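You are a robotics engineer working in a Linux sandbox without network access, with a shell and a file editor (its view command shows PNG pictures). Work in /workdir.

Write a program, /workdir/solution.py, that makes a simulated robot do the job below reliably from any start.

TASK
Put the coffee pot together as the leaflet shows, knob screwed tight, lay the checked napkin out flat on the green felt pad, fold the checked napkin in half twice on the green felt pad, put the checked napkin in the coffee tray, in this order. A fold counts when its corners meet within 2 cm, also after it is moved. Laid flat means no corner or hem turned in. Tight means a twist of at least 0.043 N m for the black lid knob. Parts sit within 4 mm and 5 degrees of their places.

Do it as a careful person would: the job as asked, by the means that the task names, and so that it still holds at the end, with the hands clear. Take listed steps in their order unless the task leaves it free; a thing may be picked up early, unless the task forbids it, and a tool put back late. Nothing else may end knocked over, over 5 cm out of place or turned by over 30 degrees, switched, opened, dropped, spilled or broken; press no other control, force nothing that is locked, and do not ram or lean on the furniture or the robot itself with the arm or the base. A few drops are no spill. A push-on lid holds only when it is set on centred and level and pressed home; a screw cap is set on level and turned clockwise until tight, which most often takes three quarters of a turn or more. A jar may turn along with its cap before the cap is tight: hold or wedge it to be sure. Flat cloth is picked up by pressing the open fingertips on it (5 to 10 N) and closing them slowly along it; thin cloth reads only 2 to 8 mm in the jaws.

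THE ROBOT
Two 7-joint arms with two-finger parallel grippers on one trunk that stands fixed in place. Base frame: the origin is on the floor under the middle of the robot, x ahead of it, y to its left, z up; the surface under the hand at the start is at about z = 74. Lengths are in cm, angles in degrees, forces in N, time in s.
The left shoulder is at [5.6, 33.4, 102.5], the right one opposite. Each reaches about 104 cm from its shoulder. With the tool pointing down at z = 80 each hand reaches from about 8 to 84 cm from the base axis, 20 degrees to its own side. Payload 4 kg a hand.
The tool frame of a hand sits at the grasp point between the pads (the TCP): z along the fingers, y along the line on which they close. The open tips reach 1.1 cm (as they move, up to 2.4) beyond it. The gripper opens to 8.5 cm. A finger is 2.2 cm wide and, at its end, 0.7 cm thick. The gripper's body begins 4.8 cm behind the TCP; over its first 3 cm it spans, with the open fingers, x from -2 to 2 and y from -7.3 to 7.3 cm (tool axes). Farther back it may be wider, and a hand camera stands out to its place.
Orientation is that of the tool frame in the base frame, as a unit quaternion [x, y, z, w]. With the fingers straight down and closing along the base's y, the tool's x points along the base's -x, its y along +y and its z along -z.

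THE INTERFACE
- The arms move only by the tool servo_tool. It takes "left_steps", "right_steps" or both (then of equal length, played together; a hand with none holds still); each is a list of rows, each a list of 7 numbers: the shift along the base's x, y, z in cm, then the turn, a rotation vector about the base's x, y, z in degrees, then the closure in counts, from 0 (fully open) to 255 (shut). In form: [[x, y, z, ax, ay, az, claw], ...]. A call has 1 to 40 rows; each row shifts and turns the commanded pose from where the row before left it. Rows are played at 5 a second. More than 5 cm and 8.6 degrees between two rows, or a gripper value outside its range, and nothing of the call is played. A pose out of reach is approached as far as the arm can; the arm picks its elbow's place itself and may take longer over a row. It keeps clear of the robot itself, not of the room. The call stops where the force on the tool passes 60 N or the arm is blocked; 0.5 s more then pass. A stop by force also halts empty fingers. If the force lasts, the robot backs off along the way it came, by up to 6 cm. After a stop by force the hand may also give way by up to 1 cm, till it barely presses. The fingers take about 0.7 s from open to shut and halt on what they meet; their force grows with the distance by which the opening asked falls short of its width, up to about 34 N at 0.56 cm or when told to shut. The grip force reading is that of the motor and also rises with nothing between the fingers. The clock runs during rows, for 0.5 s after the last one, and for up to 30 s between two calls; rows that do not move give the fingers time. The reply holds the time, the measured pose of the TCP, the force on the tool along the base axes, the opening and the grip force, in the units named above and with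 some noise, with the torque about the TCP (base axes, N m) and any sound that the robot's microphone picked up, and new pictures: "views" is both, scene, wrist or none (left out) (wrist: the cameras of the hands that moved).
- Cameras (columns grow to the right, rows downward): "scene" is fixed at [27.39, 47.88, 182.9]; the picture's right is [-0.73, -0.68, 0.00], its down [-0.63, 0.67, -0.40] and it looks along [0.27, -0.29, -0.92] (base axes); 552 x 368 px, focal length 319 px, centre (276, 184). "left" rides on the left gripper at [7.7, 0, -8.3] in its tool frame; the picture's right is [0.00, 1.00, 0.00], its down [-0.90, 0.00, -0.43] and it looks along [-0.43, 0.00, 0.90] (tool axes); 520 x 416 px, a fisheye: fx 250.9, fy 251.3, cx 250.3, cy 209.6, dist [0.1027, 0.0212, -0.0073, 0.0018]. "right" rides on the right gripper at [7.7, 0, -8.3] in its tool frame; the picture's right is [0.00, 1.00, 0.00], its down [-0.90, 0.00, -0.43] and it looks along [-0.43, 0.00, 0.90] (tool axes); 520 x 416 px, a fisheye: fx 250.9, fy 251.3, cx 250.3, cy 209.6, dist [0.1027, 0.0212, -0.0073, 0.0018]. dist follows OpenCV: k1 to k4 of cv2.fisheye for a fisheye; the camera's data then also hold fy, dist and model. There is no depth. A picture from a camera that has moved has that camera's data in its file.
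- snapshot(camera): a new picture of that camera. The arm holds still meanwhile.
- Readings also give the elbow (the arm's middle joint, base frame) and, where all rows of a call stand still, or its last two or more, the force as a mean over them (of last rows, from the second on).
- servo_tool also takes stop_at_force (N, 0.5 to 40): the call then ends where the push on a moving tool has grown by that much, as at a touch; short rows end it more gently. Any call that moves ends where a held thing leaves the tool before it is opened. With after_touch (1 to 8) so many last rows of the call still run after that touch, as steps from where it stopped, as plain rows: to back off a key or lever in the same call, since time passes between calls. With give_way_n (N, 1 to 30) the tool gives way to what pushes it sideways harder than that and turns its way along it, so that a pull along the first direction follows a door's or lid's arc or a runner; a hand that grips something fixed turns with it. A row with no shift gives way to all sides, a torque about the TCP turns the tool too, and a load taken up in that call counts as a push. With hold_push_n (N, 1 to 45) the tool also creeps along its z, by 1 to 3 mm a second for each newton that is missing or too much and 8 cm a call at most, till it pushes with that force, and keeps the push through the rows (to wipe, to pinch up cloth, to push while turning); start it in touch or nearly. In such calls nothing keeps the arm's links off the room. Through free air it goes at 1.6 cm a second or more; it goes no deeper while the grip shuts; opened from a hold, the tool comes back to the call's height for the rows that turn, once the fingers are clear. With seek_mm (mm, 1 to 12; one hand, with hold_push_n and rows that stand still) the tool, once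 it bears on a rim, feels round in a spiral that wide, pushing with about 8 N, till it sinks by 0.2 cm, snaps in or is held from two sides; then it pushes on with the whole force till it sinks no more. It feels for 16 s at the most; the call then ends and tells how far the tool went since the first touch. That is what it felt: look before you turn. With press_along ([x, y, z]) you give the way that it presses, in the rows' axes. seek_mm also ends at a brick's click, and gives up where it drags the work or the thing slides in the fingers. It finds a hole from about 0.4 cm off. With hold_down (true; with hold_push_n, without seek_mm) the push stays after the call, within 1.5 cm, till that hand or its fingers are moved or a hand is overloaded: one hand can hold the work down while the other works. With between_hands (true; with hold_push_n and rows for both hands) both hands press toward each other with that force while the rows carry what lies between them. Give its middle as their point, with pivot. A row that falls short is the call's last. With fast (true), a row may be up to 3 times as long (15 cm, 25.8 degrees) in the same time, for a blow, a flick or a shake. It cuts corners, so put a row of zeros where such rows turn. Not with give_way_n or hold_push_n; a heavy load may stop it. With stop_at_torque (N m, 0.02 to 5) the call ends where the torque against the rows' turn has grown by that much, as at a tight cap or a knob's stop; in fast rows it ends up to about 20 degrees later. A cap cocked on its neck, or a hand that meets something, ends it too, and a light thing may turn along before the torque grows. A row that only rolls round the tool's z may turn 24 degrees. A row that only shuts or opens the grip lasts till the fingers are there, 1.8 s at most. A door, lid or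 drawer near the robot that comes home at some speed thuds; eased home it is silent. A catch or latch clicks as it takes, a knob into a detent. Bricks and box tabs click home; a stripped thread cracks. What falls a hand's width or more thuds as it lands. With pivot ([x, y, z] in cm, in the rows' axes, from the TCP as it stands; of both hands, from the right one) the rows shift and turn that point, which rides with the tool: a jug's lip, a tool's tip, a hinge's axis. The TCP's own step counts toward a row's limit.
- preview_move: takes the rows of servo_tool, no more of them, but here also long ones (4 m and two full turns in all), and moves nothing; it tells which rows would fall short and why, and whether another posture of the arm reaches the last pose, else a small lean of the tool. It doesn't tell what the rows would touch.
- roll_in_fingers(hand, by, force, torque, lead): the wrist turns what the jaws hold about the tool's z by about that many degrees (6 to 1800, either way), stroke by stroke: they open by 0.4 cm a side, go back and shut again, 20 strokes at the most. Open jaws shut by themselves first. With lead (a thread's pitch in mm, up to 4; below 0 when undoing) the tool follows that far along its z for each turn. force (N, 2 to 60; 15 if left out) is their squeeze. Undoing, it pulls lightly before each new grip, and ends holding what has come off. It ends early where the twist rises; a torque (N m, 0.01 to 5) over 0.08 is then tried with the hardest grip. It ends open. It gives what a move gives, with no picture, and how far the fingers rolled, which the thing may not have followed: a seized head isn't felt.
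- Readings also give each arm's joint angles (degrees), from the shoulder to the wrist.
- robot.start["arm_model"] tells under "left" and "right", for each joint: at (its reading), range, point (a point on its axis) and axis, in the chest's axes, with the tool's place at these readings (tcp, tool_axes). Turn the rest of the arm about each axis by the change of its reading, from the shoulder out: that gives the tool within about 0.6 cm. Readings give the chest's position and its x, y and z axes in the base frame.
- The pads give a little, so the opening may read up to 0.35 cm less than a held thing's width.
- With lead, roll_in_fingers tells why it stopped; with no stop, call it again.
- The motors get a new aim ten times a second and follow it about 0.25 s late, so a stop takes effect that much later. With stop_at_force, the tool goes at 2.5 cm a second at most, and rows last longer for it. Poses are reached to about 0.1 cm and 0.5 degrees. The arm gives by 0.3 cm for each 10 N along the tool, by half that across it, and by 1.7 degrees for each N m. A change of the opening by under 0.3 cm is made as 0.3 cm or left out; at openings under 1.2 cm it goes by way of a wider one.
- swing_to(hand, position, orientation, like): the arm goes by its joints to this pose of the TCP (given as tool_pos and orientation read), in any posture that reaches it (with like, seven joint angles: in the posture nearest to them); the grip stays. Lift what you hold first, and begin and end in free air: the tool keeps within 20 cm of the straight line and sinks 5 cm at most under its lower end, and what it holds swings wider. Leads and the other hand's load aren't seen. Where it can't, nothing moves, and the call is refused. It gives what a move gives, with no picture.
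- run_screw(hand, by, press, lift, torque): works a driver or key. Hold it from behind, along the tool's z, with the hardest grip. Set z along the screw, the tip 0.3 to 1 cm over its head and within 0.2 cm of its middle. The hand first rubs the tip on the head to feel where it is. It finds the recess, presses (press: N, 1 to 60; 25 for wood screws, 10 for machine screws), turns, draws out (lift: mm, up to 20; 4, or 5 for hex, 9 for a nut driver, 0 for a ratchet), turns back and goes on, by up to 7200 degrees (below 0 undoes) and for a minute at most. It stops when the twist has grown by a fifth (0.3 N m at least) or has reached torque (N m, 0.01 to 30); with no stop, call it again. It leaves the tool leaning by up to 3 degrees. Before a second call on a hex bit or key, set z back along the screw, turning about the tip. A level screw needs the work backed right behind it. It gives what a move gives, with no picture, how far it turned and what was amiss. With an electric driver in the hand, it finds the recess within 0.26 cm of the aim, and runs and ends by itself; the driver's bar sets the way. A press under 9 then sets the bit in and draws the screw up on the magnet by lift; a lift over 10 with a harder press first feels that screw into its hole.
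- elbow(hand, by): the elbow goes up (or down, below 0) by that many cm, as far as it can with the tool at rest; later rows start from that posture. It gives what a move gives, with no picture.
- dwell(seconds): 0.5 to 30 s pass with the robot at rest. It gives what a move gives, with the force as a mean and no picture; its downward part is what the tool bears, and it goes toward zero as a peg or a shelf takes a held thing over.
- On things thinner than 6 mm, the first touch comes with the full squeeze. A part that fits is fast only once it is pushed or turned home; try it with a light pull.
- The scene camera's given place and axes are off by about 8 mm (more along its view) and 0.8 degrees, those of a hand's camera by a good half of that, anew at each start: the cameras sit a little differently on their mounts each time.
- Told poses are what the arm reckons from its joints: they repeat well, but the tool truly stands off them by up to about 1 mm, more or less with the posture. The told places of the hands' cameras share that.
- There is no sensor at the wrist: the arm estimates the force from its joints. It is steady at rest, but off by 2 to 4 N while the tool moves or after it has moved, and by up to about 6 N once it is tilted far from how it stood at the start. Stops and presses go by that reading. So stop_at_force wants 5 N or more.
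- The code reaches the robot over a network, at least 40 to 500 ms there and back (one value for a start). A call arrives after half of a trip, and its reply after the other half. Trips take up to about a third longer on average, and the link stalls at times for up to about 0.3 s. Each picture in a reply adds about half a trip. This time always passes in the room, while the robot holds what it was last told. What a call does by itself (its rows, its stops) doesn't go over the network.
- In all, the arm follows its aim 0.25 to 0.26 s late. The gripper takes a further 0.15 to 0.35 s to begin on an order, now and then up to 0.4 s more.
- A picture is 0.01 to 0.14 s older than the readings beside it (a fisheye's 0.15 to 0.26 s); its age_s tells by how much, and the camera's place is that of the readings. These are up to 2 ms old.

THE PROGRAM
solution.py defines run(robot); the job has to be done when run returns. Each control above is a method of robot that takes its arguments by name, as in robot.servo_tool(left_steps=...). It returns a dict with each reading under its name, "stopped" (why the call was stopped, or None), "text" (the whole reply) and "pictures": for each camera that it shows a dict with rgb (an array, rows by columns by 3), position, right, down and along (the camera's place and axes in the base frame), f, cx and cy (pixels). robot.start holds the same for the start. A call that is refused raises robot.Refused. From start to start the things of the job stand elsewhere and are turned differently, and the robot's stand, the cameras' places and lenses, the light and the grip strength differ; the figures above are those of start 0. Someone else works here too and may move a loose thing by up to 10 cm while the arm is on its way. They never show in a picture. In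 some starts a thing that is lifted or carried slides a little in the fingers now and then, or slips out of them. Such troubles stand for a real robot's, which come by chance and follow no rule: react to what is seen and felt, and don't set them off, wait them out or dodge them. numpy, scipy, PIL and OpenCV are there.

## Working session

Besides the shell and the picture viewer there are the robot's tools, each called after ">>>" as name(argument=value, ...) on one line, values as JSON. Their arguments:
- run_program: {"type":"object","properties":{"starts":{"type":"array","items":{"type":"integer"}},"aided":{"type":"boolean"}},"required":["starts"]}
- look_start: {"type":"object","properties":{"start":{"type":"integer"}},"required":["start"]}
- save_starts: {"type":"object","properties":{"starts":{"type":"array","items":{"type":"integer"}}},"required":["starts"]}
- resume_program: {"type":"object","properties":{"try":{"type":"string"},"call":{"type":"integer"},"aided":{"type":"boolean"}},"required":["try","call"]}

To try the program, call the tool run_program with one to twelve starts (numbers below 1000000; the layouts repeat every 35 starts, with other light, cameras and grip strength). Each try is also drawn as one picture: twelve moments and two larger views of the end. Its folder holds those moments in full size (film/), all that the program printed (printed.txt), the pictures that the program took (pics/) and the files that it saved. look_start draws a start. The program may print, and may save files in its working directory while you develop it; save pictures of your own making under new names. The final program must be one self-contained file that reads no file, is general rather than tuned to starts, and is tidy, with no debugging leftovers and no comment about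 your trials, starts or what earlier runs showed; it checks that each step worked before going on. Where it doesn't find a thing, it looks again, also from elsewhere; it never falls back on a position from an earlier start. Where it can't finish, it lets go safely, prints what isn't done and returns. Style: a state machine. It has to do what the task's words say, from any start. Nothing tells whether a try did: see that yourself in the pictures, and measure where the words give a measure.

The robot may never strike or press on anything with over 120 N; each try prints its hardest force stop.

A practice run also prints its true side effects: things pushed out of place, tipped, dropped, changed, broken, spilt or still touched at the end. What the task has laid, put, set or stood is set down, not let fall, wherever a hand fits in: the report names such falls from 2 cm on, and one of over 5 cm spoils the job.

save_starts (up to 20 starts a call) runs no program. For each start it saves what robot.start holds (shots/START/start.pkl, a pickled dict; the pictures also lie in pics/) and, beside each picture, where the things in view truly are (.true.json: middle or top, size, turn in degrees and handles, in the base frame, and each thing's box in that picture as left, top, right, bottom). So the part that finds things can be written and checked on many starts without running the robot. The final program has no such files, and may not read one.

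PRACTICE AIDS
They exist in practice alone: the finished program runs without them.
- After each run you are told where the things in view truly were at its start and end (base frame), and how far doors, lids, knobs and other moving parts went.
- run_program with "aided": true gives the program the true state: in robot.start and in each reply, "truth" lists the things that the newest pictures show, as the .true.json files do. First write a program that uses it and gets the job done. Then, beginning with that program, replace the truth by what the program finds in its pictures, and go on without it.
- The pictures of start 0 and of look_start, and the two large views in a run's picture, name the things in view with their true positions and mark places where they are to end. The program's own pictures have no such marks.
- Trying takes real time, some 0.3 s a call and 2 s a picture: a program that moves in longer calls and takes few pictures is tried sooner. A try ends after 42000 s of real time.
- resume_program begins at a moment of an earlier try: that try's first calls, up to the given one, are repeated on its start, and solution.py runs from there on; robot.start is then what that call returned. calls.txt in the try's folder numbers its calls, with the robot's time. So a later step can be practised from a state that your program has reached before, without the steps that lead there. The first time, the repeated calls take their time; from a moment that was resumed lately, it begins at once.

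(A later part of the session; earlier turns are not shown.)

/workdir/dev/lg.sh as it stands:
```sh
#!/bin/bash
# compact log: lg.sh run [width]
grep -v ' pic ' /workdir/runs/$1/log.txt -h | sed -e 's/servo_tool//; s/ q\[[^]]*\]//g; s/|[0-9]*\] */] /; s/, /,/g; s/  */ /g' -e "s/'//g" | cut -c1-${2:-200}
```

```bash
cd /workdir; cat src/a_geom.py src/b_view.py src/e_parts.py src/y_run.py src/z_dev.py
```

```text
"""Puts the coffee pot together, then spreads, folds and stows the checked napkin.

Lengths are in cm, angles in degrees, forces in N, all in the robot's base frame.
The file runs from the ground up: geometry, cameras, arms, perception, and last the
state machine that does the job.
"""
import contextlib
import itertools
from collections import Counter, namedtuple

import cv2
import numpy as np
from scipy import ndimage
from scipy.optimize import least_squares
from scipy.spatial.transform import Rotation

TABLE = 74.0
PAD_TOP = TABLE + 0.4
TABLE_EDGE = -22.0  # from the middle of the pad
UP = np.array([0.0, 0.0, 1.0])


# ---------------------------------------------------------------- geometry

def norm(v):
    return np.linalg.norm(v, axis=-1)


def unit(v):
    v = np.asarray(v, float)
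    return v / (norm(v)[..., None] + 1e-12)


def heading(angle):
    """Unit vector(s) in the plane."""
    return np.stack([np.cos(np.radians(angle)), np.sin(np.radians(angle))], -1)


def bearing(v):
    v = np.asarray(v, float)
    return np.degrees(np.arctan2(v[..., 1], v[..., 0]))


def wrap(angle, period=360.0):
    return (angle + period / 2) % period - period / 2


def at(xy, z):
    """The point(s) over xy at height z."""
    xy = np.asarray(xy, float)[..., :2]
    return np.concatenate([xy, np.broadcast_to(z, xy.shape[:-1])[..., None]], -1)


def turn(rotvec):
    return Rotation.from_rotvec(rotvec, degrees=True).as_matrix()


def rotvec_of(matrix):
    return Rotation.from_matrix(matrix).as_rotvec(degrees=True)


def attitude(yaw, lean=(0.0, 0.0)):
    """Tool axes with the camera toward yaw and the fingers swung from straight down by lean."""
    return turn([lean[1], -lean[0], 0.0]) @ turn(UP * yaw) @ np.diag([1.0, -1.0, -1.0])


def yaw_and_lean(axes):
    """Inverse of attitude."""
    lean = unit(axes[:2, 2]) * np.degrees(np.arccos(np.clip(-axes[2, 2], -1, 1)))
    return float(bearing(turn([-lean[1], lean[0], 0.0]) @ axes[:, 0])), lean


# ---------------------------------------------------------------- the hand and its camera

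OPEN, SHUT = 8.53, 0.0
CAMERA_AT = np.array([7.7, 0.0, -8.3])

Goal = namedtuple("Goal", "pos axes gap", defaults=(None, None, None))


def tip_length(gap):
    """How far the fingertips reach beyond the TCP: they swing on links of 5.7 cm."""
    return 2.4 - 5.715 + np.sqrt(5.715 ** 2 - (gap / 2 - 0.62) ** 2)


def box_points(xs, ys, zs, count=3):
    return np.array(list(itertools.product(*(np.linspace(*span, count) for span in (xs, ys, zs)))))


def gripper_solids(gap, count=3):
    """Convex pieces of the gripper as points in the tool frame: body, fingertips, fingers and links."""
    half, tip = gap / 2, tip_length(gap)
    solids = [box_points((-3.2, 3.2), (-4.0, 4.0), (-12.0, -7.0), count)]
    for side in ([1, 1, 1], [1, -1, 1]):
        knuckle = box_points((-1.5, 1.5), (half, half + 3.0), (tip - 5.8, tip - 4.2), count)
        solids += [side * box_points((-1.1, 1.1), (half, half + 0.8), (tip - 4.0, tip), count),
                   side * np.r_[box_points((-1.1, 1.1), (half, half + 1.4), (tip - 2.5, tip - 1.5), count), knuckle],
                   side * np.r_[box_points((-2.0, 2.0), (0.6, 6.8), (-9.5, -8.0), count), knuckle]]
    return solids


class View:
    """A picture from a hand's fisheye camera, with the correction of that camera's mount."""

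    def __init__(self, picture, arm):
        self.rgb = np.ascontiguousarray(picture["rgb"], np.uint8)
        self.focal = np.array([picture["f"], picture["fy"]])
        self.middle = np.array([picture["cx"], picture["cy"]]) - 0.5
        self.lens = np.r_[np.array(picture["dist"])[::-1], 1.0]
        u, _, v = np.linalg.svd(np.c_[picture["right"], picture["down"], picture["along"]])
        self.told = np.array(picture["position"], float), u @ v
        self.tool = Goal(arm.pos, arm.axes, arm.gap)
        self.remount(arm.mount)
        self.mask_hand(4 if arm.mount.any() else 20)

    def remount(self, mount):
        """mount: shift (cm) and turn (degrees) of the camera from its told place, in its own axes."""
        origin, axes = self.told
        self.origin, self.axes = origin + axes @ mount[:3], axes @ turn(mount[3:])

    def mask_hand(self, margin):
        """Marks the pixels that show the room and not the camera's own gripper."""
        self.free = np.zeros(self.rgb.shape[:2], np.uint8)
        cv2.circle(self.free, tuple(map(int, self.middle)), int(1.17 * self.focal[0]), 1, -1)
        for solid in gripper_solids(self.tool.gap, 4):
            hull = cv2.convexHull(self.project(self.tool.pos + solid @ self.tool.axes.T).astype(np.int32))
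            cv2.fillConvexPoly(self.free, hull, 0)
            cv2.polylines(self.free, [hull], True, 0, 2 * margin)

    def project(self, points):
        local = (np.asarray(points, float) - self.origin) @ self.axes
        off_axis = norm(local[..., :2]) + 1e-9
        angle = np.minimum(np.arctan2(off_axis, local[..., 2]), 1.5)
        radius = angle * np.polyval(self.lens, angle ** 2)
        return local[..., :2] * (radius / off_axis)[..., None] * self.focal + self.middle

    def rays(self, pixels):
        flat = (np.asarray(pixels, float) - self.middle) / self.focal
        angles = np.linspace(0, 1.5, 1500)
        angle = np.interp(norm(flat), angles * np.polyval(self.lens, angles ** 2), angles)
        return np.concatenate([unit(flat) * np.sin(angle)[..., None], np.cos(angle)[..., None]], -1) @ self.axes.T

    def on_plane(self, pixels, z):
        rays = self.rays(pixels)
        return self.origin + rays * ((z - self.origin[2]) / rays[..., 2])[..., None]

    def colours(self, points):
        """The colours at a two-dimensional array of points, and which of them are in sight."""
        pixels = self.project(points).astype(np.float32)
        rgb = cv2.remap(self.rgb.astype(np.float32), pixels, None, cv2.INTER_LINEAR, borderMode=cv2.BORDER_REPLICATE)
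        return rgb, cv2.remap(self.free, pixels, None, cv2.INTER_NEAREST) > 0


class Chart:
    """A square raster over the table: rows run along x, columns along y."""

    def __init__(self, centre, half, cell):
        self.cell = cell
        self.corner = np.asarray(centre, float)[:2] - half
        self.xy = self.place(np.moveaxis(np.indices((int(2 * half / cell) + 1,) * 2), 0, -1))

    def place(self, index):
        return self.corner + np.asarray(index) * self.cell

    def read(self, layer, xy):
        """A layer's values at the given places; zero beyond the chart."""
        index = (np.asarray(xy)[..., :2] - self.corner) / self.cell
        values = ndimage.map_coordinates(np.asarray(layer, np.float32), index.reshape(-1, 2).T, order=1)
        return values.reshape(index.shape[:-1])

    def blur(self, layer, sigma):
        return cv2.GaussianBlur(np.asarray(layer, np.float32), (0, 0), sigma / self.cell)

    def depth(self, mask):
        """How far inside the mask each cell lies."""
        return self.cell * cv2.distanceTransform(mask.astype(np.uint8), cv2.DIST_L2, 5)

    def peak(self, layer):
        index = np.unravel_index(np.argmax(layer), layer.shape)
        return self.place(index), float(layer[index])


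def lightness(rgb):
    return np.log(rgb.mean(-1) + 15)


def blueness(rgb):
    return (rgb[..., 2] - rgb[..., 0]) / (rgb[..., 2] + rgb[..., 0] + 30)


def greenness(rgb):
    return (rgb[..., 1] - np.maximum(rgb[..., 0], rgb[..., 2] * 0.9)) / (rgb[..., 1] + 20)


def redness(rgb):
    return (rgb[..., 0] + rgb[..., 2] - 2 * rgb[..., 1]) / (rgb.sum(-1) + 45)


def yellowness(rgb):
    return (rgb[..., 1] - rgb[..., 2]) / (rgb[..., 1] + rgb[..., 2] + 30)


def largest(mask):
    labels, count = ndimage.label(mask)
    return labels == 1 + np.argmax(np.bincount(labels.ravel(), minlength=2)[1:]) if count else mask


def falling_edges(view, points, outward, reach, feature, least):
    """Pixels where the feature drops most along short lines through the points, and which lines have one."""
    offsets = np.linspace(-reach, reach, 41)
    rgb, seen = view.colours(points[:, None] + offsets[:, None] * outward[:, None])
    pixel = norm(points.mean(0) - view.origin) / view.focal[0]
    sigma = max(0.8 * pixel / (offsets[1] - offsets[0]), 0.7)
    drop = -2.5 * sigma * ndimage.gaussian_filter1d(feature(rgb), sigma, axis=1, order=1, mode="nearest")
    best = np.argmax(drop[:, 1:-1], 1) + 1
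    before, top, after = (drop[np.arange(len(best)), best + k] for k in (-1, 0, 1))
    fine = best + np.clip(0.5 * (after - before) / np.maximum(2 * top - before - after, 1e-9), -1, 1)
    found = seen.all(1) & (top > least) & (top >= before) & (top >= after)
    return view.project(points + np.interp(fine, range(41), offsets)[:, None] * outward), found


# ---------------------------------------------------------------- the parts of the pot

def paleness(rgb):
    return 0.15 * lightness(rgb) - blueness(rgb)


def darkness(rgb):
    return -0.3 * lightness(rgb)


def coolness(rgb):
    """White enamel and bare metal are less warm than the wood, and mostly lighter."""
    return 3 * blueness(rgb) + 0.5 * lightness(rgb)


# All parts are round. Each is known by one circle, across which a feature of the colour drops outward.
# A sighting counts from the quality least on.
Ring = namedtuple("Ring", "radius height feature least")
# The jaws, open by gap, take a part at this radius and this deep below its top, and then read width.
Grasp = namedtuple("Grasp", "radius depth gap width")
# seat is the height of the part's foot over the table once it is in place.
Part = namedtuple("Part", "name radius height seat ring grasp")

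POT = Part("pot", 5.5, 12.0, 0.0, Ring(4.2, 12.0, paleness, 0.2), Grasp(4.4, 2.0, 3.0, 0.5))
CHAMBER = Part("filter chamber", 4.6, 8.0, 10.6, Ring(4.12, 8.0, paleness, 0.2), Grasp(4.25, 2.2, 3.0, 0.5))
TAMPER = Part("tamper", 3.3, 5.5, 11.0, Ring(3.3, 0.15, coolness, 0.3), Grasp(0.0, 1.5, 3.2, 1.6))
SIEVE = Part("water sieve", 4.6, 1.9, 17.0, Ring(4.6, 1.9, coolness, 0.3), Grasp(4.0, 1.3, 3.2, 1.1))
LID = Part("lid", 4.6, 3.1, 18.0, Ring(4.6, 1.2, blueness, 0.22), Grasp(0.0, 0.55, 2.5, 0.55))
KNOB = Part("knob", 1.3, 2.3, 20.5, Ring(1.3, 1.6, darkness, 0.17), Grasp(0.0, 1.3, 4.5, 2.55))
TAMPER_HEAD = Ring(0.78, 5.5, lightness, 0.3)
LEAFLET = (CHAMBER, TAMPER, SIEVE, LID, KNOB)

Sighting = namedtuple("Sighting", "foot axis quality")


def ring_map(view, chart, ring, foot_z):
    """For each place: how well the ring fits there (up to 1), and how much of it is in sight."""
    rgb, seen = view.colours(at(chart.xy, foot_z + ring.height))
    slope = np.stack(np.gradient(chart.blur(ring.feature(rgb), 0.12), chart.cell), -1)
    slope *= (seen / (norm(slope) + 0.15))[..., None]
    reach = int(ring.radius / chart.cell) + 3
    offsets = chart.cell * (np.moveaxis(np.indices((2 * reach + 1,) * 2), 0, -1) - reach)
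    inset = 0.18 if ring.feature is paleness else 0.0  # blurring spreads a thin rim inward
    band = np.exp(-0.5 * ((norm(offsets) - ring.radius + inset) / 0.12) ** 2)
    band /= band.sum()
    fit = -sum(cv2.filter2D(slope[..., k], -1, band * unit(offsets)[..., k]) for k in range(2))
    return fit, cv2.filter2D(seen.astype(np.float32), -1, band)


def face_fits(view, chart, part, foot_z):
    """For each place: whether what lies within the part's ring has the part's colour (0 to 1)."""
    rgb, _ = view.colours(at(chart.xy, foot_z + part.ring.height))
    blue = chart.blur(blueness(rgb) > 0.17, part.ring.radius / 2)
    if part is LID:
        return np.clip(2 * blue, 0, 1)
    fits = np.clip(1.5 - 2.5 * blue, 0, 1)
    if part is KNOB:
        light = lightness(rgb)
        fits *= np.clip((chart.blur(light, 2.5) - chart.blur(light, 0.6)) / 0.3, 0, 1)
    return fits


def fit_ring(view, ring, foot, axis=UP, loose=False):
    """Refines where a part stands; if loose, also its height and tilt. Quality is the share of the ring that fits."""
    def pose(state):
        return foot + ring.height * axis + state[:3], unit(axis + at(state[3:], 0))

    def misfit(state, rays):
        centre, normal = pose(state)
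        hits = view.origin + rays * ((centre - view.origin) @ normal / (rays @ normal))[:, None]
        return np.r_[norm(hits - centre) - ring.radius, stiffness * state]

    stiffness = np.array([0.03, 0.03, 0.03, 0.3, 0.3] if loose else [0.01, 0.01, 30, 300, 300])
    state, quality = np.zeros(5), 0.0
    tolerance = max(0.12, 1.3 * norm(foot + ring.height * axis - view.origin) / view.focal[0])
    for reach in (4 * tolerance, 2.5 * tolerance):
        centre, normal = pose(state)
        outward = unit(np.cross(at(heading(np.arange(0, 360, 4)), 0), normal))
        points = centre + ring.radius * outward
        pixels, found = falling_edges(view, points, outward, reach, ring.feature, 0.04)
        if found.sum() < 15:
            return Sighting(foot, axis, 0.0)
        fit = least_squares(misfit, state, args=(view.rays(pixels[found]),), loss="soft_l1", f_scale=0.03)
        state = fit.x
        quality = (np.abs(fit.fun[:-5]) < tolerance).sum() / max(view.colours(points[None])[1].sum(), 30)
    centre, normal = pose(state)
    return Sighting(centre - ring.height * normal, normal, quality)


def find_part(views, part, centre, half, foot_z=TABLE, others=()):
    """The best sighting of the upright part within half of centre, clear of others, given as (part, foot)."""
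    chart = Chart(centre, half + part.ring.radius + 1, 0.15)
    total, weights = 0.0, []
    for view in views:
        fit, seen = ring_map(view, chart, part.ring, foot_z)
        steepness = np.clip(-unit(at(chart.xy, foot_z + part.ring.height) - view.origin)[..., 2], 0, 1) ** 2
        total = total + steepness * fit * face_fits(view, chart, part, foot_z)
        weights.append(steepness * seen)
    score = total / np.maximum(sum(weights), 0.6) * (np.abs(chart.xy - centre[:2]).max(-1) <= half)
    for other, foot in others:
        score *= norm(chart.xy - foot[:2]) > other.radius + part.radius - 1
    sightings = []
    for _ in range(4):
        place, value = chart.peak(score)
        score *= norm(chart.xy - place) > 1
        view = views[np.argmax([chart.read(weight, place) for weight in weights])]
        sighting = fit_ring(view, part.ring, at(place, foot_z))
        sightings.append(sighting._replace(quality=sighting.quality * value))
    return max(sightings, key=lambda sighting: sighting.quality)


def sag_of(view, part, foot):
    """How far below the given place of its foot the part is seen."""
    ring, sags = part.ring, np.arange(-1.2, 2.0, 0.03)
    outward = at(heading(np.arange(0, 360, 5)), 0)
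    centres = foot + (ring.height - sags)[:, None, None] * UP
    (inner, seen), (outer, seen_too) = (view.colours(centres + (ring.radius + out) * outward) for out in (-0.1, 0.1))
    drop = np.tanh((ring.feature(inner) - ring.feature(outer)) / 0.3) * (seen & seen_too)
    return sags[np.argmax(drop.sum(1) / np.maximum((seen & seen_too).sum(1), 15))]


def spout_line(views, foot):
    """The direction in which the pot's spout and handle stand out."""
    directions = heading(np.arange(0, 360, 5))
    points = at(foot[:2] + directions[:, None] * np.arange(6.5, 9.1, 0.5)[:, None], foot[2] + 9)
    looks = [view.colours(points) for view in views]
    blue = np.min([np.where(seen, blueness(rgb), np.inf) for rgb, seen in looks], 0)
    return directions[np.argmax(np.nan_to_num(blue, posinf=0).mean(1).reshape(2, -1).sum(0))]


# ---------------------------------------------------------------- the job

class Job(Machine):
    """The steps of the task in their order, each done by a machine of its own."""

    patience = 5
    DUTIES = ("putting the coffee pot together", "laying the napkin out flat", "folding the napkin twice",
              "putting the napkin in the tray")

    def __init__(self, rig):
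        super().__init__(rig)
        self.done = 0

    @property
    def leeway(self):
        """The folds are judged strictly at first, and a little less so with each new attempt."""
        return 0.1 * (self.visits["spread"] - 1)

    def step(self, machine, following, done):
        """Runs a step's machine. A napkin that has come into disorder is laid out anew."""
        try:
            if not machine.run():
                return self.withdraw
        except Spoilt as spoilt:
            print(spoilt)
            self.done = 1
            return self.spread
        self.done = done
        return following

    # The states.

    def begin(self):
        return self.step(Bearings(self.rig), self.assemble, 0)

    def assemble(self):
        return self.step(Assembly(self.rig), self.spread, 1)

    def spread(self):
        return self.step(Spreading(self.rig), self.fold, 2)

    def fold(self):
        return self.step(Folding(self.rig, self.leeway, 0), self.fold_again, 2)

    def fold_again(self):
        return self.step(Folding(self.rig, self.leeway, 1), self.stow, 3)

    def stow(self):
        return self.step(Stowing(self.rig, self.leeway), self.withdraw, 4)

    def withdraw(self):
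        for arm in self.rig.arms:
            self.park(arm)

    def recover(self):
        self.abandon()
        return self.withdraw


def run(robot):
    job = Job(Rig(robot))
    job.run()
    if job.done < len(job.DUTIES):
        print("Not done: %s." % "; ".join(job.DUTIES[job.done:]))


# ---- development only
import pickle as _pk, time as _tm, traceback as _tb
_LOG=[]; _F=open('log.txt','w'); _T0=_tm.time(); TRUTH={}; _CLK=[0]
def note(*a):
    s=' '.join(np.array2string(x,precision=2,suppress_small=True,max_line_width=300).replace('\n','') if isinstance(x,np.ndarray) else f'{x:.2f}' if isinstance(x,float) else str(x) for x in a)
    _F.write(f'[{_CLK[0]:.0f}|{_tm.time()-_T0:.0f}] '+s+'\n'); _F.flush()
class _Spy:
    def __init__(s,r):
        s._r=r; s.Refused=r.Refused; s.start=dict(r.start); s.n=0
        if 'left_tool_pos' not in s.start: s.start.update(r.dwell(seconds=.5)); s.n=1
        if 'arm_model' not in s.start: s.start['arm_model']=_MODEL
        s._truth(s.start)
    def _truth(s,r):
        t=r.get('truth')
        if isinstance(t,dict): t=t.get('things')
        for a in t or []: TRUTH[a['name']]=a
    def __getattr__(s,k):
        f=getattr(s._r,k)
        def g(**kw):
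            r=f(**kw); s.n+=1; s._truth(r)
            if k!='snapshot' and 'clock' in r:
                _CLK[0]=r['clock']
                hs=[h for h in('left','right') if h+'_steps' in kw or kw.get('hand')==h] or ['left','right']
                note(f'   #{s.n}',k,{a:b for a,b in kw.items() if 'steps' not in a and a not in('orientation','like','position','hand')} or '',*[f"|{h[0]} {r[h+'_tool_pos']} F{r[h+'_contact_force']} T{r[h+'_torque'][2]} g{r[h+'_finger_gap']} q{np.round(r[h+'_joint angles']).astype(int).tolist()} E{r[h+'_elbow'][1]:.0f}" for h in hs],('STOP '+r['stopped'][:90]) if r['stopped'] else '',
                  ' / '.join(l for l in r['text'].split('\n') if not l.startswith(('left','right','clock','chest','truth')))[:400])
            return r
        return g
_pic=Rig.picture
def _picture(s,arm):
    v=_pic(s,arm); import sys
    f=sys._getframe(1); tag=[]
    while f and len(tag)<4: tag.append(f.f_code.co_name); f=f.f_back
    d=dict(v.__dict__); d['tool']=tuple(v.tool); d.pop('free'); d['rgb']=cv2.imencode('.png',v.rgb)[1]
    _LOG.append(dict(view=d,arm=arm.name,mount=arm.mount.copy(),tag=getattr(s,'tag',None) or '<'.join(tag),truth=dict(TRUTH),call=s.robot.n)); note(f'   #{s.robot.n} pic',len(_LOG)-1,arm.name,_LOG[-1]['tag'])
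    return v
Rig.picture=_picture
_NAMES={'pot':'blue enamel pot','filter chamber':'filter chamber','tamper':'coffee tamper','water sieve':'water sieve','lid':'enamel lid','knob':'black lid knob'}
def err(part,centre,arm=None):
    t=TRUTH.get(_NAMES[part.name]); return None if t is None else np.r_[(centre-t['centre'])@(np.eye(3) if arm is None else arm.axes),t['tilt']]
def _wrap(cls):
    import functools
    r=cls.run
    class C(Counter):
        def __setitem__(s,k,v): note('STATE',k,v); Counter.__setitem__(s,k,v)
    def run(s): s.visits=C(); return r(s)
    cls.run=run
_wrap(Machine)
_print=print
def print(*a): note('PRINT',*a); _print(' '.join(map(str,a))[:110] if 'Error' not in str(a) else a[0])
_run=run
def run(robot):
    try: _run(_Spy(robot))
    except Exception: note(_tb.format_exc()); print(_tb.format_exc()[-600:])
    finally: _pk.dump(_LOG,open('log.pkl','wb')); note('end'); _F.flush()
_MODEL={'left': {'point': [[6.0, 33.0, -12.84], [5.62, 33.38, 0.0], [13.08, 41.57, 17.9], [20.69, 48.84, 36.13], [36.96, 36.12, 33.21], [45.36, 29.88, 31.55], [45.38, 29.89, 14.81]], 'tcp': [45.4, 29.91, 0.6]}, 'right': {'point': [[6.0, -33.0, -12.84], [6.3, -33.45, 0.0], [11.54, -30.74, 20.2], [15.99, -27.03, 40.44], [29.9, -12.36, 35.34], [37.18, -5.12, 32.73], [37.25, -5.12, 15.98]], 'tcp': [37.31, -5.14, 1.78]}}
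def keep(rig): note('KEEP',repr(dict(pad=[np.array(a).tolist() for a in rig.room.pad],tray=[np.array(a).tolist() for a in rig.room.tray],mounts=[a.mount.tolist() for a in rig.arms],posts={k:[(np.array(p[0]).tolist(),float(p[1]),float(p[2])) for p in v] for k,v in rig.room.posts.items()})))
def report(what,shape):
    c=np.array(TRUTH.get('checked napkin',{}).get('own_corners',np.zeros((4,3)))); d=np.sort(norm(c[:,None]-c)[np.triu_indices(4,1)])
    note(what,'gaps',d[:2] if what=='FOLD1' else d[-1],'hems',shape.hems,'miss',shape.missing,shape.waviness,c)
def NAP(): return np.array(TRUTH.get('checked napkin',{}).get('own_corners',np.zeros((4,3))))
def shot(rig,arm,what):
    rig.tag='trial'; rig.picture(arm); rig.tag=None; c=NAP(); note('TRIAL',what,[a.gap for a in rig.arms],c)
def both(rig,what,arms):
    if PICS:
        rig.tag='trial'
        for a in arms: rig.picture(a)
    rig.tag=None; note('TRIAL',what,[a.gap for a in rig.arms],NAP())
def watch(rig,what):
    if PICS>1 and what=='turn': rig.travel(rig.left, viewpoint(at(rig.right.pos, TABLE), 45, -90, 50 * heading(-90)))
    if PICS>1 and what=='hang': rig.travel(rig.left, rig.left.within_reach(viewpoint(at(rig.room.tray.centre, TABLE+8), 48, -70, 60 * heading(-70))))
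    both(rig,what,rig.arms if PICS>1 else [rig.right])
PICS=globals().get('PICS',1)
```

```bash
cd /workdir; dev/lg.sh 096_start5 200 | grep -v '^#\|^ *#' | head -120
```

```text
[0] STATE begin 1
[0] STATE begin 1
[8] #1 swing_to |l [48.04,35.96,107.96] F[0.4,-1.2,-0.2] T-0.17 g8.52 E34 
[16] #2 swing_to |r [47.97,-35.98,107.98] F[-0.8,0.8,-0.1] T-0.25 g8.52 E-34 
[16] STATE seek_pad 1
[19] #3 |r [52.56,0.0,108.06] F[0.0,0.2,-0.1] T-0.14 g8.52 E-22 
[19] STATE calibrate_camera 1
[23] #5 |r [59.85,-5.39,100.85] F[-1.2,0.8,0.8] T-0.08 g8.52 E-20 
[28] #7 |r [57.4,13.98,100.82] F[0.2,0.2,-0.3] T-0.01 g8.52 E-9 
[32] #9 |r [57.93,5.57,106.52] F[-0.5,1.2,-0.9] T-0.13 g8.52 E-17 
[32] STATE seek_tray 1
[35] #11 |r [71.44,-26.67,101.37] F[0.4,-0.7,-0.4] T-0.05 g8.52 E-33 
[35] tray Rectangle(centre=array([ 89.70419784,-28.4430479 ]),yaw=-68,size=array([22.5,21. ])) 1.87
[39] #13 |r [48.0,-30.63,107.99] F[-0.7,0.6,-0.6] T-0.23 g8.52 E-34 
[39] STATE calibrate_camera 2
[42] #14 |l [59.59,16.38,100.83] F[-0.1,0.7,-0.5] T-0.13 g8.52 E25 
[48] #16 |l [59.74,-5.62,100.86] F[2.3,-0.4,-1.2] T-0.16 g8.52 E17 
[51] #18 |l [57.68,5.36,106.46] F[2.4,0.1,0.6] T-0.25 g8.52 E24 
[51] STATE assemble 1
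[51] STATE begin 1
[51] STATE survey 1
[54] #20 |l [49.39,41.36,104.09] F[2.4,-2.6,0.2] T-0.21 g8.52 E35 
[56] #22 |l [61.77,43.3,102.52] F[0.5,-0.4,-1.1] T-0.15 g8.52 E37 
[59] #24 |l [57.45,52.0,103.59] F[0.1,-0.8,-0.1] T-0.08 g8.52 E38 
[59] survey pot [67.72 29.96 74. ] 0.54
[59] survey lid [47.09 35.17 74. ] 0.74
[59] survey filter chamber [74.84 46.68 74. ] 0.55
[59] survey water sieve [51.75 60.17 74. ] 0.81
[59] survey tamper [61.34 45.48 74. ] 0.78
[59] survey knob [51.77 47.6 74. ] 0.63
[59] STATE measure_pot 1
[63] #26 |l [62.24,30.26,99.1] F[-0.2,-2.0,-0.4] T-0.11 g8.52 E33 
[63] sight pot [67.69 30.15 74. ] 0.64
[63] STATE pick 1
[66] #28 |l [74.89,46.73,86.51] F[0.1,-0.7,-1.4] T-0.17 g8.52 E41 
[66] sight filter chamber [74.8 46.65 74. ] 0.55
[68] #30 |l [73.95,50.81,85.2] F[0.9,-0.7,-0.4] T-0.12 g3.04 E43 
[68] sight filter chamber [74.79 46.64 74. ] 0.53
[70] #32 {stop_at_force: 10} |l [73.98,50.76,82.17] F[0.1,-0.5,-0.1] T-0.01 g3.04 E43 
[72] #33 |l [74.0,50.72,82.22] F[0.2,-1.8,1.2] T-0.11 g0.44 E43 
[72] gripped filter chamber 0.44 nominal [-0.12 0.14 0. 0. ] -0.12
[73] #35 |l [73.94,50.77,84.6] F[-0.5,-0.1,-3.7] T-0.18 g0.44 E43 
[73] STATE offer 1
[77] #36 |l [59.42,34.84,96.77] F[1.2,-0.1,-4.0] T-0.15 g0.44 E35 
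[77] below [-0.02 -0.05 0. ] 0.48
[77] slid 0.45
[77] held filter chamber 0.44 nominal [-0.09 0.17 0.47 0. ]
[77] STATE seat 1
[79] #38 |l [67.9,34.47,96.6] F[-1.6,-0.6,-2.0] T-0.14 g0.44 E35 
[82] #39 {stop_at_force: 7} |l [67.92,34.3,93.24] F[-0.1,-2.5,-1.6] T-0.08 g0.44 E34 
[82] short 0.01
[83] #40 |l [67.95,34.43,93.28] F[0.2,-1.8,-0.8] T-0.17 g1.88 E35 
[85] #41 |l [67.92,34.42,97.5] F[0.9,0.6,-3.1] T-0.17 g1.88 E34 
[85] STATE inspect 1
[87] #42 |l [62.24,30.36,105.67] F[-0.1,-0.4,-1.1] T-0.26 g8.52 E33 
[87] inspect filter chamber [ 0.02 0.11 10.6 ] 0.66 ERR [-0.09 0.13 0. 0. ]
[87] STATE pick 1
[90] #44 |l [61.36,45.42,84.04] F[-1.2,-0.2,0.3] T-0.11 g8.52 E39 
[90] sight tamper [61.24 45.49 74. ] 0.64
[92] #46 |l [61.25,45.48,82.7] F[2.0,-1.3,-0.2] T-0.16 g3.2 E39 
[92] sight tamper [61.25 45.48 74. ] 0.59
[94] #48 {stop_at_force: 10} |l [61.21,45.49,80.34] F[-0.1,-1.2,-0.1] T0.04 g3.2 E40 
[95] #49 |l [61.22,45.49,80.38] F[0.5,-1.6,0.2] T0.04 g1.56 E40 
[95] gripped tamper 1.56 nominal [-0.15 -0. 0.05 0. ] -0.03
[96] #51 |l [61.2,45.53,82.83] F[1.0,-1.0,-1.7] T-0.28 g1.56 E39 
[96] STATE offer 1
[100] #52 |l [59.19,30.48,101.58] F[0.5,-1.7,-1.9] T-0.13 g1.56 E33 
[100] below [-0.03 0.03 0. ] 0.70
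[100] slid 0.63
[100] held tamper 1.56 nominal [-0.18 0.02 0.58 0. ]
[100] STATE seat 1
[102] #54 |l [67.62,30.25,101.52] F[-0.4,-0.8,-0.2] T-0.07 g1.56 E32 
[110] #55 {stop_at_force: 7} |l [67.66,30.08,91.94] F[0.3,-0.8,-0.4] T-0.11 g1.56 E32 
[110] short -0.07
[111] #56 |l [67.59,30.0,91.94] F[1.3,-1.2,0.7] T-0.15 g2.96 E32 
[112] #57 |l [67.66,30.02,97.54] F[-0.7,-1.6,-1.6] T-0.23 g2.96 E32 
[112] STATE inspect 1
[114] #58 |l [62.19,30.35,105.57] F[0.6,-0.2,0.7] T-0.21 g8.52 E33 
[114] inspect tamper [-0.02 0.19 11. ] 0.86 ERR [-0.14 0.21 0.05 0. ]
[114] STATE pick 1
[118] #60 |l [51.78,60.2,80.38] F[0.3,-1.8,-2.0] T-0.05 g8.52 E46 
[118] sight water sieve [51.65 60.17 74. ] 0.84
[120] #62 |l [49.57,63.55,79.1] F[0.9,-2.1,-1.7] T-0.12 g3.2 E49 
[120] sight water sieve [51.65 60.23 74. ] 0.67
[121] #64 {stop_at_force: 10} |l [49.62,63.69,76.98] F[1.1,-1.4,0.3] T0.08 g3.2 E49 
[123] #65 |l [49.62,63.66,77.0] F[1.7,-1.2,0.5] T0.01 g1.16 E50 
[123] gripped water sieve 1.16 nominal [0.06 0.02 0.05 0. ] 0.09
[124] #67 |l [49.61,63.68,79.51] F[1.3,0.5,-3.0] T-0.27 g1.16 E49 
[124] STATE offer 1
[129] #68 |l [59.44,34.54,98.13] F[0.0,1.0,-1.7] T-0.05 g1.16 E35 
[129] below [-0.01 0. 0. ] 0.67
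[129] slid 0.09
[129] held water sieve 1.16 nominal [ 0.08 0.08 -0.11 1. ]
[129] STATE seat 1
[131] #70 |l [67.83,34.24,97.58] F[-3.5,0.3,-2.1] T-0.13 g1.16 E34 
[134] #71 {stop_at_force: 7} |l [67.95,34.19,95.22] F[1.0,-0.5,1.6] T0.04 g1.16 E34 STOP stopped in row 11 (left hand): the force on the tool changed by as much as was asked; the stopped in row 11 (le
[135] #72 {stop_at_force: 7} |l [67.92,34.18,95.22] F[1.1,-1.4,1.1] T0.0 g1.16 E34 STOP stopped in row 4 (left hand): the force on the tool changed by as much as was asked; the c stopped in row 4 (lef
[135] short 1.23
[136] #73 |l [67.85,34.37,97.6] F[0.6,1.0,-3.3] T-0.17 g1.16 E34 
[136] STATE offer 2
[138] #74 |l [59.37,34.45,98.07] F[-0.5,-1.9,-2.7] T-0.15 g1.16 E34 
[138] below [-0.06 -0.02 0. ] 0.66
[138] slid 0.03
[138] held water sieve 1.16 nominal [ 0.06 0.04 -0.12 1. ]
[138] STATE seat 2
[140] #76 |l [67.88,34.3,97.55] F[1.1,-1.1,-1.4] T-0.12 g1.16 E34 
[143] #77 {stop_at_force: 7} |l [67.8,34.16,95.24] F[1.5,-1.1,1.8] T-0.04 g1.16 E34 STOP stopped in row 12 (left hand): the force on the tool changed by as much as was asked; the stopped in row 12 (le
[145] #78 {stop_at_force: 7} |l [67.84,34.13,95.21] F[0.6,-0.8,1.0] T-0.1 g1.16 E34 STOP stopped in row 4 (left hand): the force on the tool changed by as much as was asked; the c stopped in row 4 (le
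[145] short 1.22
[146] #79 |l [67.78,34.36,97.62] F[0.3,-1.3,-2.7] T-0.17 g1.16 E34 
[146] STATE set_aside 1
[150] #80 |l [58.85,13.28,79.32] F[0.4,-1.0,-0.5] T-0.06 g1.16 E22 
[152] #81 {stop_at_force: 7} |l [58.89,13.28,77.54] F[0.9,0.9,4.0] T0.01 g1.16 E22 
[154] #82 |l [58.89,13.25,77.43] F[-0.5,0.8,1.1] T0.02 g2.48 E22 
[155] #83 |l [58.9,13.29,80.84] F[0.7,0.0,-1.9] T-0.26 g2.48 E23 
[155] STATE survey 1
[158] #84 |l [49.49,41.29,104.0] F[0.5,-0.1,-2.7] T-0.09 g8.52 E35 
[160] #86 |l [61.82,43.35,102.52] F[0.4,-0.4,-0.2] T-0.19 g8.52 E37 
[162] #88 |l [57.45,51.97,103.64] F[0.0,-0.9,-1.9] T-0.12 g8.52 E37 
[162] survey pot [67.61 30.15 84.6 ] 0.64
```

```bash
cd /workdir; dev/lg.sh 096_start5 130 | grep -v ' #' | sed -n '62,200p' | grep -v 'survey\|sight' | head -70; echo ======; dev/lg.sh 096_start74 130 | grep -v ' #' | grep -v 'survey\|sight' | sed -n '10,60p'
```

```text
[224] STATE withdraw 1
[228] PRINT Not done: putting the coffee pot together; laying the napkin out flat; folding the napkin twice; putting the napkin in
[228] end
======
[73] STATE measure_pot 1
[77] STATE pick 1
[86] gripped filter chamber 0.47 nominal [-0.07 0.02 -0. 0. ] -0.33
[87] STATE offer 1
[91] below [-0.06 -0.08 0. ] 0.47
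[91] slid 0.18
[91] held filter chamber 0.47 nominal [-0.15 0.03 0.06 0. ]
[91] STATE seat 1
[97] short 0.01
[99] STATE inspect 1
[101] inspect filter chamber [ 0.05 -0.08 10.6 ] 0.71 ERR [-0.02 -0.07 0. 0. ]
[101] STATE pick 1
[110] gripped tamper 1.60 nominal [-0.1 -0.11 0.05 0. ] 0.51
[111] STATE offer 1
[116] below [-0.08 -0.05 0. ] 0.72
[116] slid -0.48
[116] held tamper 1.60 nominal [-0.08 0.01 0.04 0. ]
[116] STATE seat 1
[125] short -0.03
[128] STATE inspect 1
[130] inspect tamper [-0.07 -0.16 11. ] 0.88 ERR [-0.03 -0.05 0.05 0. ]
[130] STATE pick 1
[133] PRINT pick: the water sieve is not where it was
[133] STATE recover 1
[143] STATE pick 2
[153] gripped water sieve 1.15 nominal [-0. 0.03 0.05 0. ] -0.18
[154] STATE offer 1
[158] below [-0.03 -0.02 0. ] 0.60
[158] slid 0.15
[158] held water sieve 1.15 nominal [ 0.02 -0.01 -0.06 1. ]
[158] STATE seat 1
[164] short 0.96
[166] STATE offer 2
[168] below [-0.02 -0.02 0. ] 0.57
[168] slid 0.15
[168] held water sieve 1.15 nominal [ 0.02 0.01 -0.04 2. ]
[168] STATE seat 2
[174] short 1.02
[175] STATE set_aside 1
[246] STATE withdraw 1
[250] PRINT Not done: putting the coffee pot together; laying the napkin out flat; folding the napkin twice; putting the napkin in
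[250] end
```

```bash
cd /workdir; for s in 14 70; do echo == $s; dev/lg.sh 096_start$s 150 | awk '/gripped lid/{f=1} f' | grep -v 'survey' | head -48; done
```

```text
== 14
[161] gripped lid 0.56 nominal [-0.07 0.01 0.05 0. ] -0.06
[162] #94 |l [44.02,26.92,81.48] F[-0.8,-1.9,0.1] T0.0 g0.56 E29 
[162] STATE offer 1
[165] #95 |l [56.94,22.14,100.35] F[-0.2,-1.0,-1.8] T0.03 g0.56 E28 
[165] below [ 0.01 -0.08 0. ] 0.68
[165] slid 0.12
[165] held lid 0.56 nominal [-0.03 -0.04 -0.01 0. ]
[165] STATE seat 1
[167] #97 |l [65.31,20.35,99.83] F[0.0,-1.2,-1.4] T-0.11 g0.56 E26 
[170] #98 {stop_at_force: 7} |l [65.23,20.34,97.04] F[1.0,-0.8,-0.1] T0.06 g0.56 E26 
[170] short 0.05
[171] #99 |l [65.24,20.34,97.06] F[1.0,-0.8,0.6] T0.07 g2.0 E26 
[172] #100 |l [65.31,20.41,99.62] F[0.8,-1.1,-0.8] T0.04 g2.0 E26 
[172] STATE inspect 1
[175] #101 |l [60.01,21.41,108.21] F[-2.1,-2.3,-0.4] T0.17 g8.53 E29 
[175] inspect lid [-0.09 -0.12 18. ] 0.50 ERR [-0.04 -0.12 0.05 0. ]
[175] STATE pick 1
[175] PRINT pick: no clear way for the left hand
[175] STATE recover 1
[176] #103 |l [60.01,21.41,108.19] F[-2.1,-2.4,-0.3] T0.17 g8.53 E29 
[177] #104 |l [59.03,21.59,112.05] F[0.2,-1.5,0.1] T0.04 g8.53 E29 
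[178] #105 |l [58.97,21.59,117.05] F[-1.3,-2.4,-0.2] T0.12 g8.53 E29 
[178] STATE inspect 1
[180] #106 |l [60.03,21.43,109.91] F[0.9,-2.0,-0.6] T0.0 g8.53 E29 
[180] inspect knob [-3.72 -4.14 20.5 ] 0.00 ERR [ 7.93 -15.64 20.55 0. ]
[180] atop [ 4.93 -4.13 21.1 ] 0.06
[183] #108 |l [44.54,31.3,104.01] F[-0.8,-2.1,-0.2] T0.04 g8.53 E33 
[185] #110 |l [56.78,33.19,102.48] F[-1.4,-2.1,0.5] T0.1 g8.53 E32 
[187] #112 |l [52.56,42.03,103.69] F[0.6,-1.7,0.9] T0.18 g8.53 E33 
[187] STATE pick 2
[187] PRINT pick: no clear way for the left hand
[187] STATE recover 2
[189] #114 |l [52.56,42.03,103.69] F[0.5,-1.6,0.9] T0.18 g8.53 E33 
[190] #115 |l [51.59,41.28,107.54] F[1.0,-1.0,-0.7] T0.08 g8.53 E33 
[191] #116 |l [51.56,41.28,112.48] F[0.7,-1.5,0.0] T0.07 g8.53 E33 
[194] #117 |l [43.77,27.4,104.09] F[-1.0,-0.8,-0.9] T0.01 g8.53 E33 
[196] #119 |l [56.16,29.28,102.49] F[-0.5,-1.0,0.0] T0.01 g8.53 E31 
[198] #121 |l [51.77,38.06,103.64] F[-0.5,-2.7,1.6] T0.09 g8.53 E32 
[198] STATE pick 3
[198] PRINT pick: no clear way for the left hand
[198] STATE recover 3
[200] #123 |l [51.77,38.05,103.63] F[-0.5,-2.8,1.6] T0.09 g8.53 E32 
[201] #124 |l [50.86,37.28,107.41] F[-0.6,-1.1,1.5] T0.04 g8.53 E32 
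[202] #125 |l [50.76,37.37,112.41] F[0.2,-2.2,1.1] T0.11 g8.53 E32 
[204] #126 |l [47.99,33.3,104.1] F[0.1,-2.1,0.0] T-0.11 g8.53 E33 
[206] #128 |l [60.32,35.22,102.48] F[0.1,-2.5,-2.5] T0.19 g8.53 E32 
[208] #130 |l [55.97,43.98,103.66] F[-0.8,-0.5,-1.3] T-0.04 g8.53 E32 
[208] STATE pick 4
== 70
[171] gripped lid 0.56 nominal [ 0.06 0.04 -0.05 0. ] -0.18
[173] #83 |l [40.08,39.58,81.51] F[0.2,-1.2,0.4] T0.08 g0.56 E35 
[173] STATE offer 1
[177] #84 |l [60.57,39.93,100.33] F[0.0,-0.4,-0.5] T0.02 g0.56 E35 
[177] below [0.03 0.03 0. ] 0.73
[177] slid 0.03
[177] held lid 0.56 nominal [ 0.06 -0.01 0.03 0. ]
[177] STATE seat 1
[180] #86 |l [68.85,41.25,99.94] F[-0.4,-1.4,-0.6] T0.4 g0.56 E36 
[183] #87 {stop_at_force: 7} |l [68.99,41.07,97.01] F[0.4,-0.7,2.0] T0.21 g0.56 E36 
[183] short 0.00
[185] #88 |l [68.9,41.1,97.01] F[-0.7,-0.5,0.4] T0.26 g2.01 E36 
[186] #89 |l [68.9,41.07,99.55] F[-0.7,-1.0,-0.2] T0.34 g2.01 E36 
[186] STATE inspect 1
[188] #90 |l [63.44,40.4,108.17] F[0.0,-0.2,1.8] T0.26 g8.48 E35 
[188] inspect lid [-0.03 0.02 18. ] 0.67 ERR [ 0.06 -0. 0.05 0. ]
[188] STATE pick 1
[192] #92 |l [46.91,68.26,80.79] F[-0.8,-0.5,0.5] T0.16 g8.48 E49 
[192] sight knob [46.97 68.42 74. ] 0.35
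[195] #94 |l [46.95,68.44,79.5] F[-0.4,-1.5,0.5] T0.14 g4.49 E50 
[195] sight knob [46.97 68.46 74. ] 0.32
[197] #96 {stop_at_force: 10} |l [46.97,68.44,77.31] F[0.2,-0.3,1.4] T0.29 g4.49 E50 
[199] #97 |l [46.97,68.44,77.3] F[0.2,-0.2,1.7] T0.29 g2.52 E50 
[199] gripped knob 2.52 nominal [0.17 0.07 0.05 0. ] 0.69
[201] #99 |l [46.94,68.45,79.83] F[-1.3,-1.0,0.1] T0.07 g2.52 E50 
[201] STATE offer 1
[205] #100 |l [60.52,39.95,100.85] F[0.4,0.0,0.8] T0.13 g2.52 E35 
[205] below [0.03 0.06 0. ] 0.63
[205] slid -0.03
[205] held knob 2.52 nominal [0.12 0.05 0. 0. ]
[205] STATE start_thread 1
[212] #102 |l [68.87,41.2,99.91] F[-0.7,0.2,0.9] T0.03 g2.52 E32 
[213] #103 |l [68.96,41.16,99.91] F[-0.7,0.0,1.1] T-0.04 g2.52 E32 
[215] #104 {stop_at_force: 7} |l [68.86,41.15,98.4] F[-1.3,-1.0,5.0] T0.23 g2.52 E32 
[216] #105 {stop_at_force: 7} |l [68.87,41.17,98.14] F[-0.8,-1.0,4.6] T0.19 g2.52 E32 
[216] short 0.04
[224] #106 {hold_push_n: 5} |l [68.92,41.06,98.07] F[-1.3,-1.8,5.3] T0.12 g2.52 E40 
[226] #108 |l [68.88,41.2,98.45] F[0.5,-1.3,-0.7] T0.08 g2.52 E40 
[227] #109 |l [68.9,40.99,98.75] F[0.2,-0.7,-0.4] T0.13 g2.52 E39 
[227] risen 0.21 [-0.02 -0.07 0.68]
[227] STATE offer 2
[232] #111 |l [60.55,40.07,100.94] F[-0.3,-0.6,-1.1] T0.17 g2.52 E34 
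[232] below [-8.98 -1.33 0. ] 0.12
[232] PRINT offer: the pot is not where it was
[232] STATE recover 1
[232] STATE set_aside 1
[236] #113 |l [54.34,19.35,80.43] F[1.1,3.5,12.9] T0.17 g2.52 E24 
[238] #114 {stop_at_force: 7} |l [54.17,19.26,80.45] F[-0.8,-0.1,1.5] T0.29 g2.52 E24 STOP stopped in row 3 (left hand): the force on the tool changed
```

```bash
cd /workdir; dev/lg.sh 096_start5 130 | grep 'survey' | sed -n '8,30p'; echo; dev/lg.sh 096_start14 150 | grep -v ' #' | grep -v 'STATE survey'| sed -n '8,24p;62,130p'
```

```text
[155] STATE survey 1
[162] survey pot [67.61 30.15 84.6 ] 0.64
[162] survey lid [47.06 35.17 74. ] 0.75
[162] survey water sieve [32.81 28.36 74. ] 0.14
[162] STATE survey 2
[170] survey pot [67.58 30.18 84.6 ] 0.62
[170] survey lid [47.07 35.16 74. ] 0.75
[170] survey water sieve [86.05 31.72 74. ] 0.14
[170] STATE survey 3
[177] survey pot [67.63 30.21 84.6 ] 0.64
[177] survey lid [47.11 35.14 74. ] 0.68
[177] survey water sieve [36.47 31.41 74. ] 0.14
[177] STATE survey 4
[185] survey pot [67.58 30.17 84.6 ] 0.58
[185] survey lid [47.09 35.15 74. ] 0.75
[185] survey water sieve [32.07 27.2 74. ] 0.19
[185] STATE survey 5
[193] survey pot [67.58 30.17 84.6 ] 0.60
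[193] survey lid [47.1 35.13 74. ] 0.71
[193] survey water sieve [86.19 31.74 74. ] 0.13
[193] STATE survey 6
[200] survey pot [67.61 30.18 84.6 ] 0.64
[200] survey lid [47.09 35.19 74. ] 0.71

[50] STATE assemble 1
[50] STATE begin 1
[58] survey pot [65.35 20.18 74. ] 0.62
[58] survey lid [43.93 27.01 74. ] 0.75
[58] survey filter chamber [66.77 35.59 74. ] 0.60
[58] survey water sieve [51.61 49.45 74. ] 0.84
[58] survey tamper [63.8 48.77 74. ] 0.73
[58] survey knob [89.94 29.87 74. ] 0.60
[58] STATE measure_pot 1
[62] sight pot [65.36 20.37 74. ] 0.61
[62] STATE pick 1
[65] sight filter chamber [64.2 36.83 74. ] 0.01
[65] PRINT pick: the filter chamber is not where it was
[65] STATE recover 1
[75] survey pot [65.41 20.2 74. ] 0.61
[75] survey lid [43.99 27.01 74. ] 0.72
[75] survey filter chamber [70.58 31.31 74. ] 0.59
[148] short 0.10
[151] STATE inspect 1
[153] inspect water sieve [-0.08 0.09 17. ] 0.76 ERR [-0.03 -0.01 0.05 0. ]
[153] STATE pick 1
[156] sight lid [44.01 26.95 74. ] 0.76
[158] sight lid [44.04 26.95 74. ] 0.61
[161] gripped lid 0.56 nominal [-0.07 0.01 0.05 0. ] -0.06
[162] STATE offer 1
[165] below [ 0.01 -0.08 0. ] 0.68
[165] slid 0.12
[165] held lid 0.56 nominal [-0.03 -0.04 -0.01 0. ]
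[165] STATE seat 1
[170] short 0.05
[172] STATE inspect 1
[175] inspect lid [-0.09 -0.12 18. ] 0.50 ERR [-0.04 -0.12 0.05 0. ]
[175] STATE pick 1
[175] PRINT pick: no clear way for the left hand
[175] STATE recover 1
[178] STATE inspect 1
[180] inspect knob [-3.72 -4.14 20.5 ] 0.00 ERR [ 7.93 -15.64 20.55 0. ]
[180] atop [ 4.93 -4.13 21.1 ] 0.06
[187] survey pot [65.09 20.09 92. ] 0.50
[187] survey knob [89.94 29.88 74. ] 0.58
[187] STATE pick 2
[187] PRINT pick: no clear way for the left hand
[187] STATE recover 2
[198] survey pot [65.14 20.08 92. ] 0.51
[198] survey knob [90.09 30.5 74. ] 0.62
[198] STATE pick 3
[198] PRINT pick: no clear way for the left hand
[198] STATE recover 3
[208] survey pot [65.03 20.06 92. ] 0.40
[208] survey knob [89.32 29.56 74. ] 0.60
[208] STATE pick 4
[208] PRINT pick: no clear way for the left hand
[208] STATE recover 4
[219] survey pot [65.09 20.07 92. ] 0.42
[219] survey knob [53.67 31.82 74. ] 0.48
[219] STATE pick 5
[222] sight knob [53.57 31.75 74. ] 0.35
[224] sight knob [53.66 31.73 74. ] 0.36
[228] gripped knob 2.60 nominal [-0.04 -0. 0.05 0. ] 0.18
[229] STATE offer 1
[232] below [-0.05 -0.05 0. ] 0.64
[232] slid 0.63
[232] held knob 2.60 nominal [-0. 0.01 0.03 0. ]
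[232] STATE start_thread 1
[242] short 0.30
[268] risen -0.06 [-0.02 -0.06 0.75]
[268] STATE offer 2
[272] below [-8.48 1.92 0. ] 0.13
[272] PRINT offer: the pot is not where it was
[272] STATE recover 5
[272] STATE set_aside 1
[276] PRINT set_aside: the move fell short
[276] STATE recover 6
[276] STATE set_aside 2
[290] survey pot [76.77 21.21 92. ] 0.04
[296] survey pot [62.67 26.29 92. ] 0.04
[303] survey pot [61.34 23.9 92. ] 0.03
[310] survey pot [77.65 20.99 92. ] 0.03
[317] STATE withdraw 1
[321] PRINT Not done: putting the coffee pot together; laying the napkin out flat; folding the napkin twice; putting the napkin in the tray.
[321] end
```

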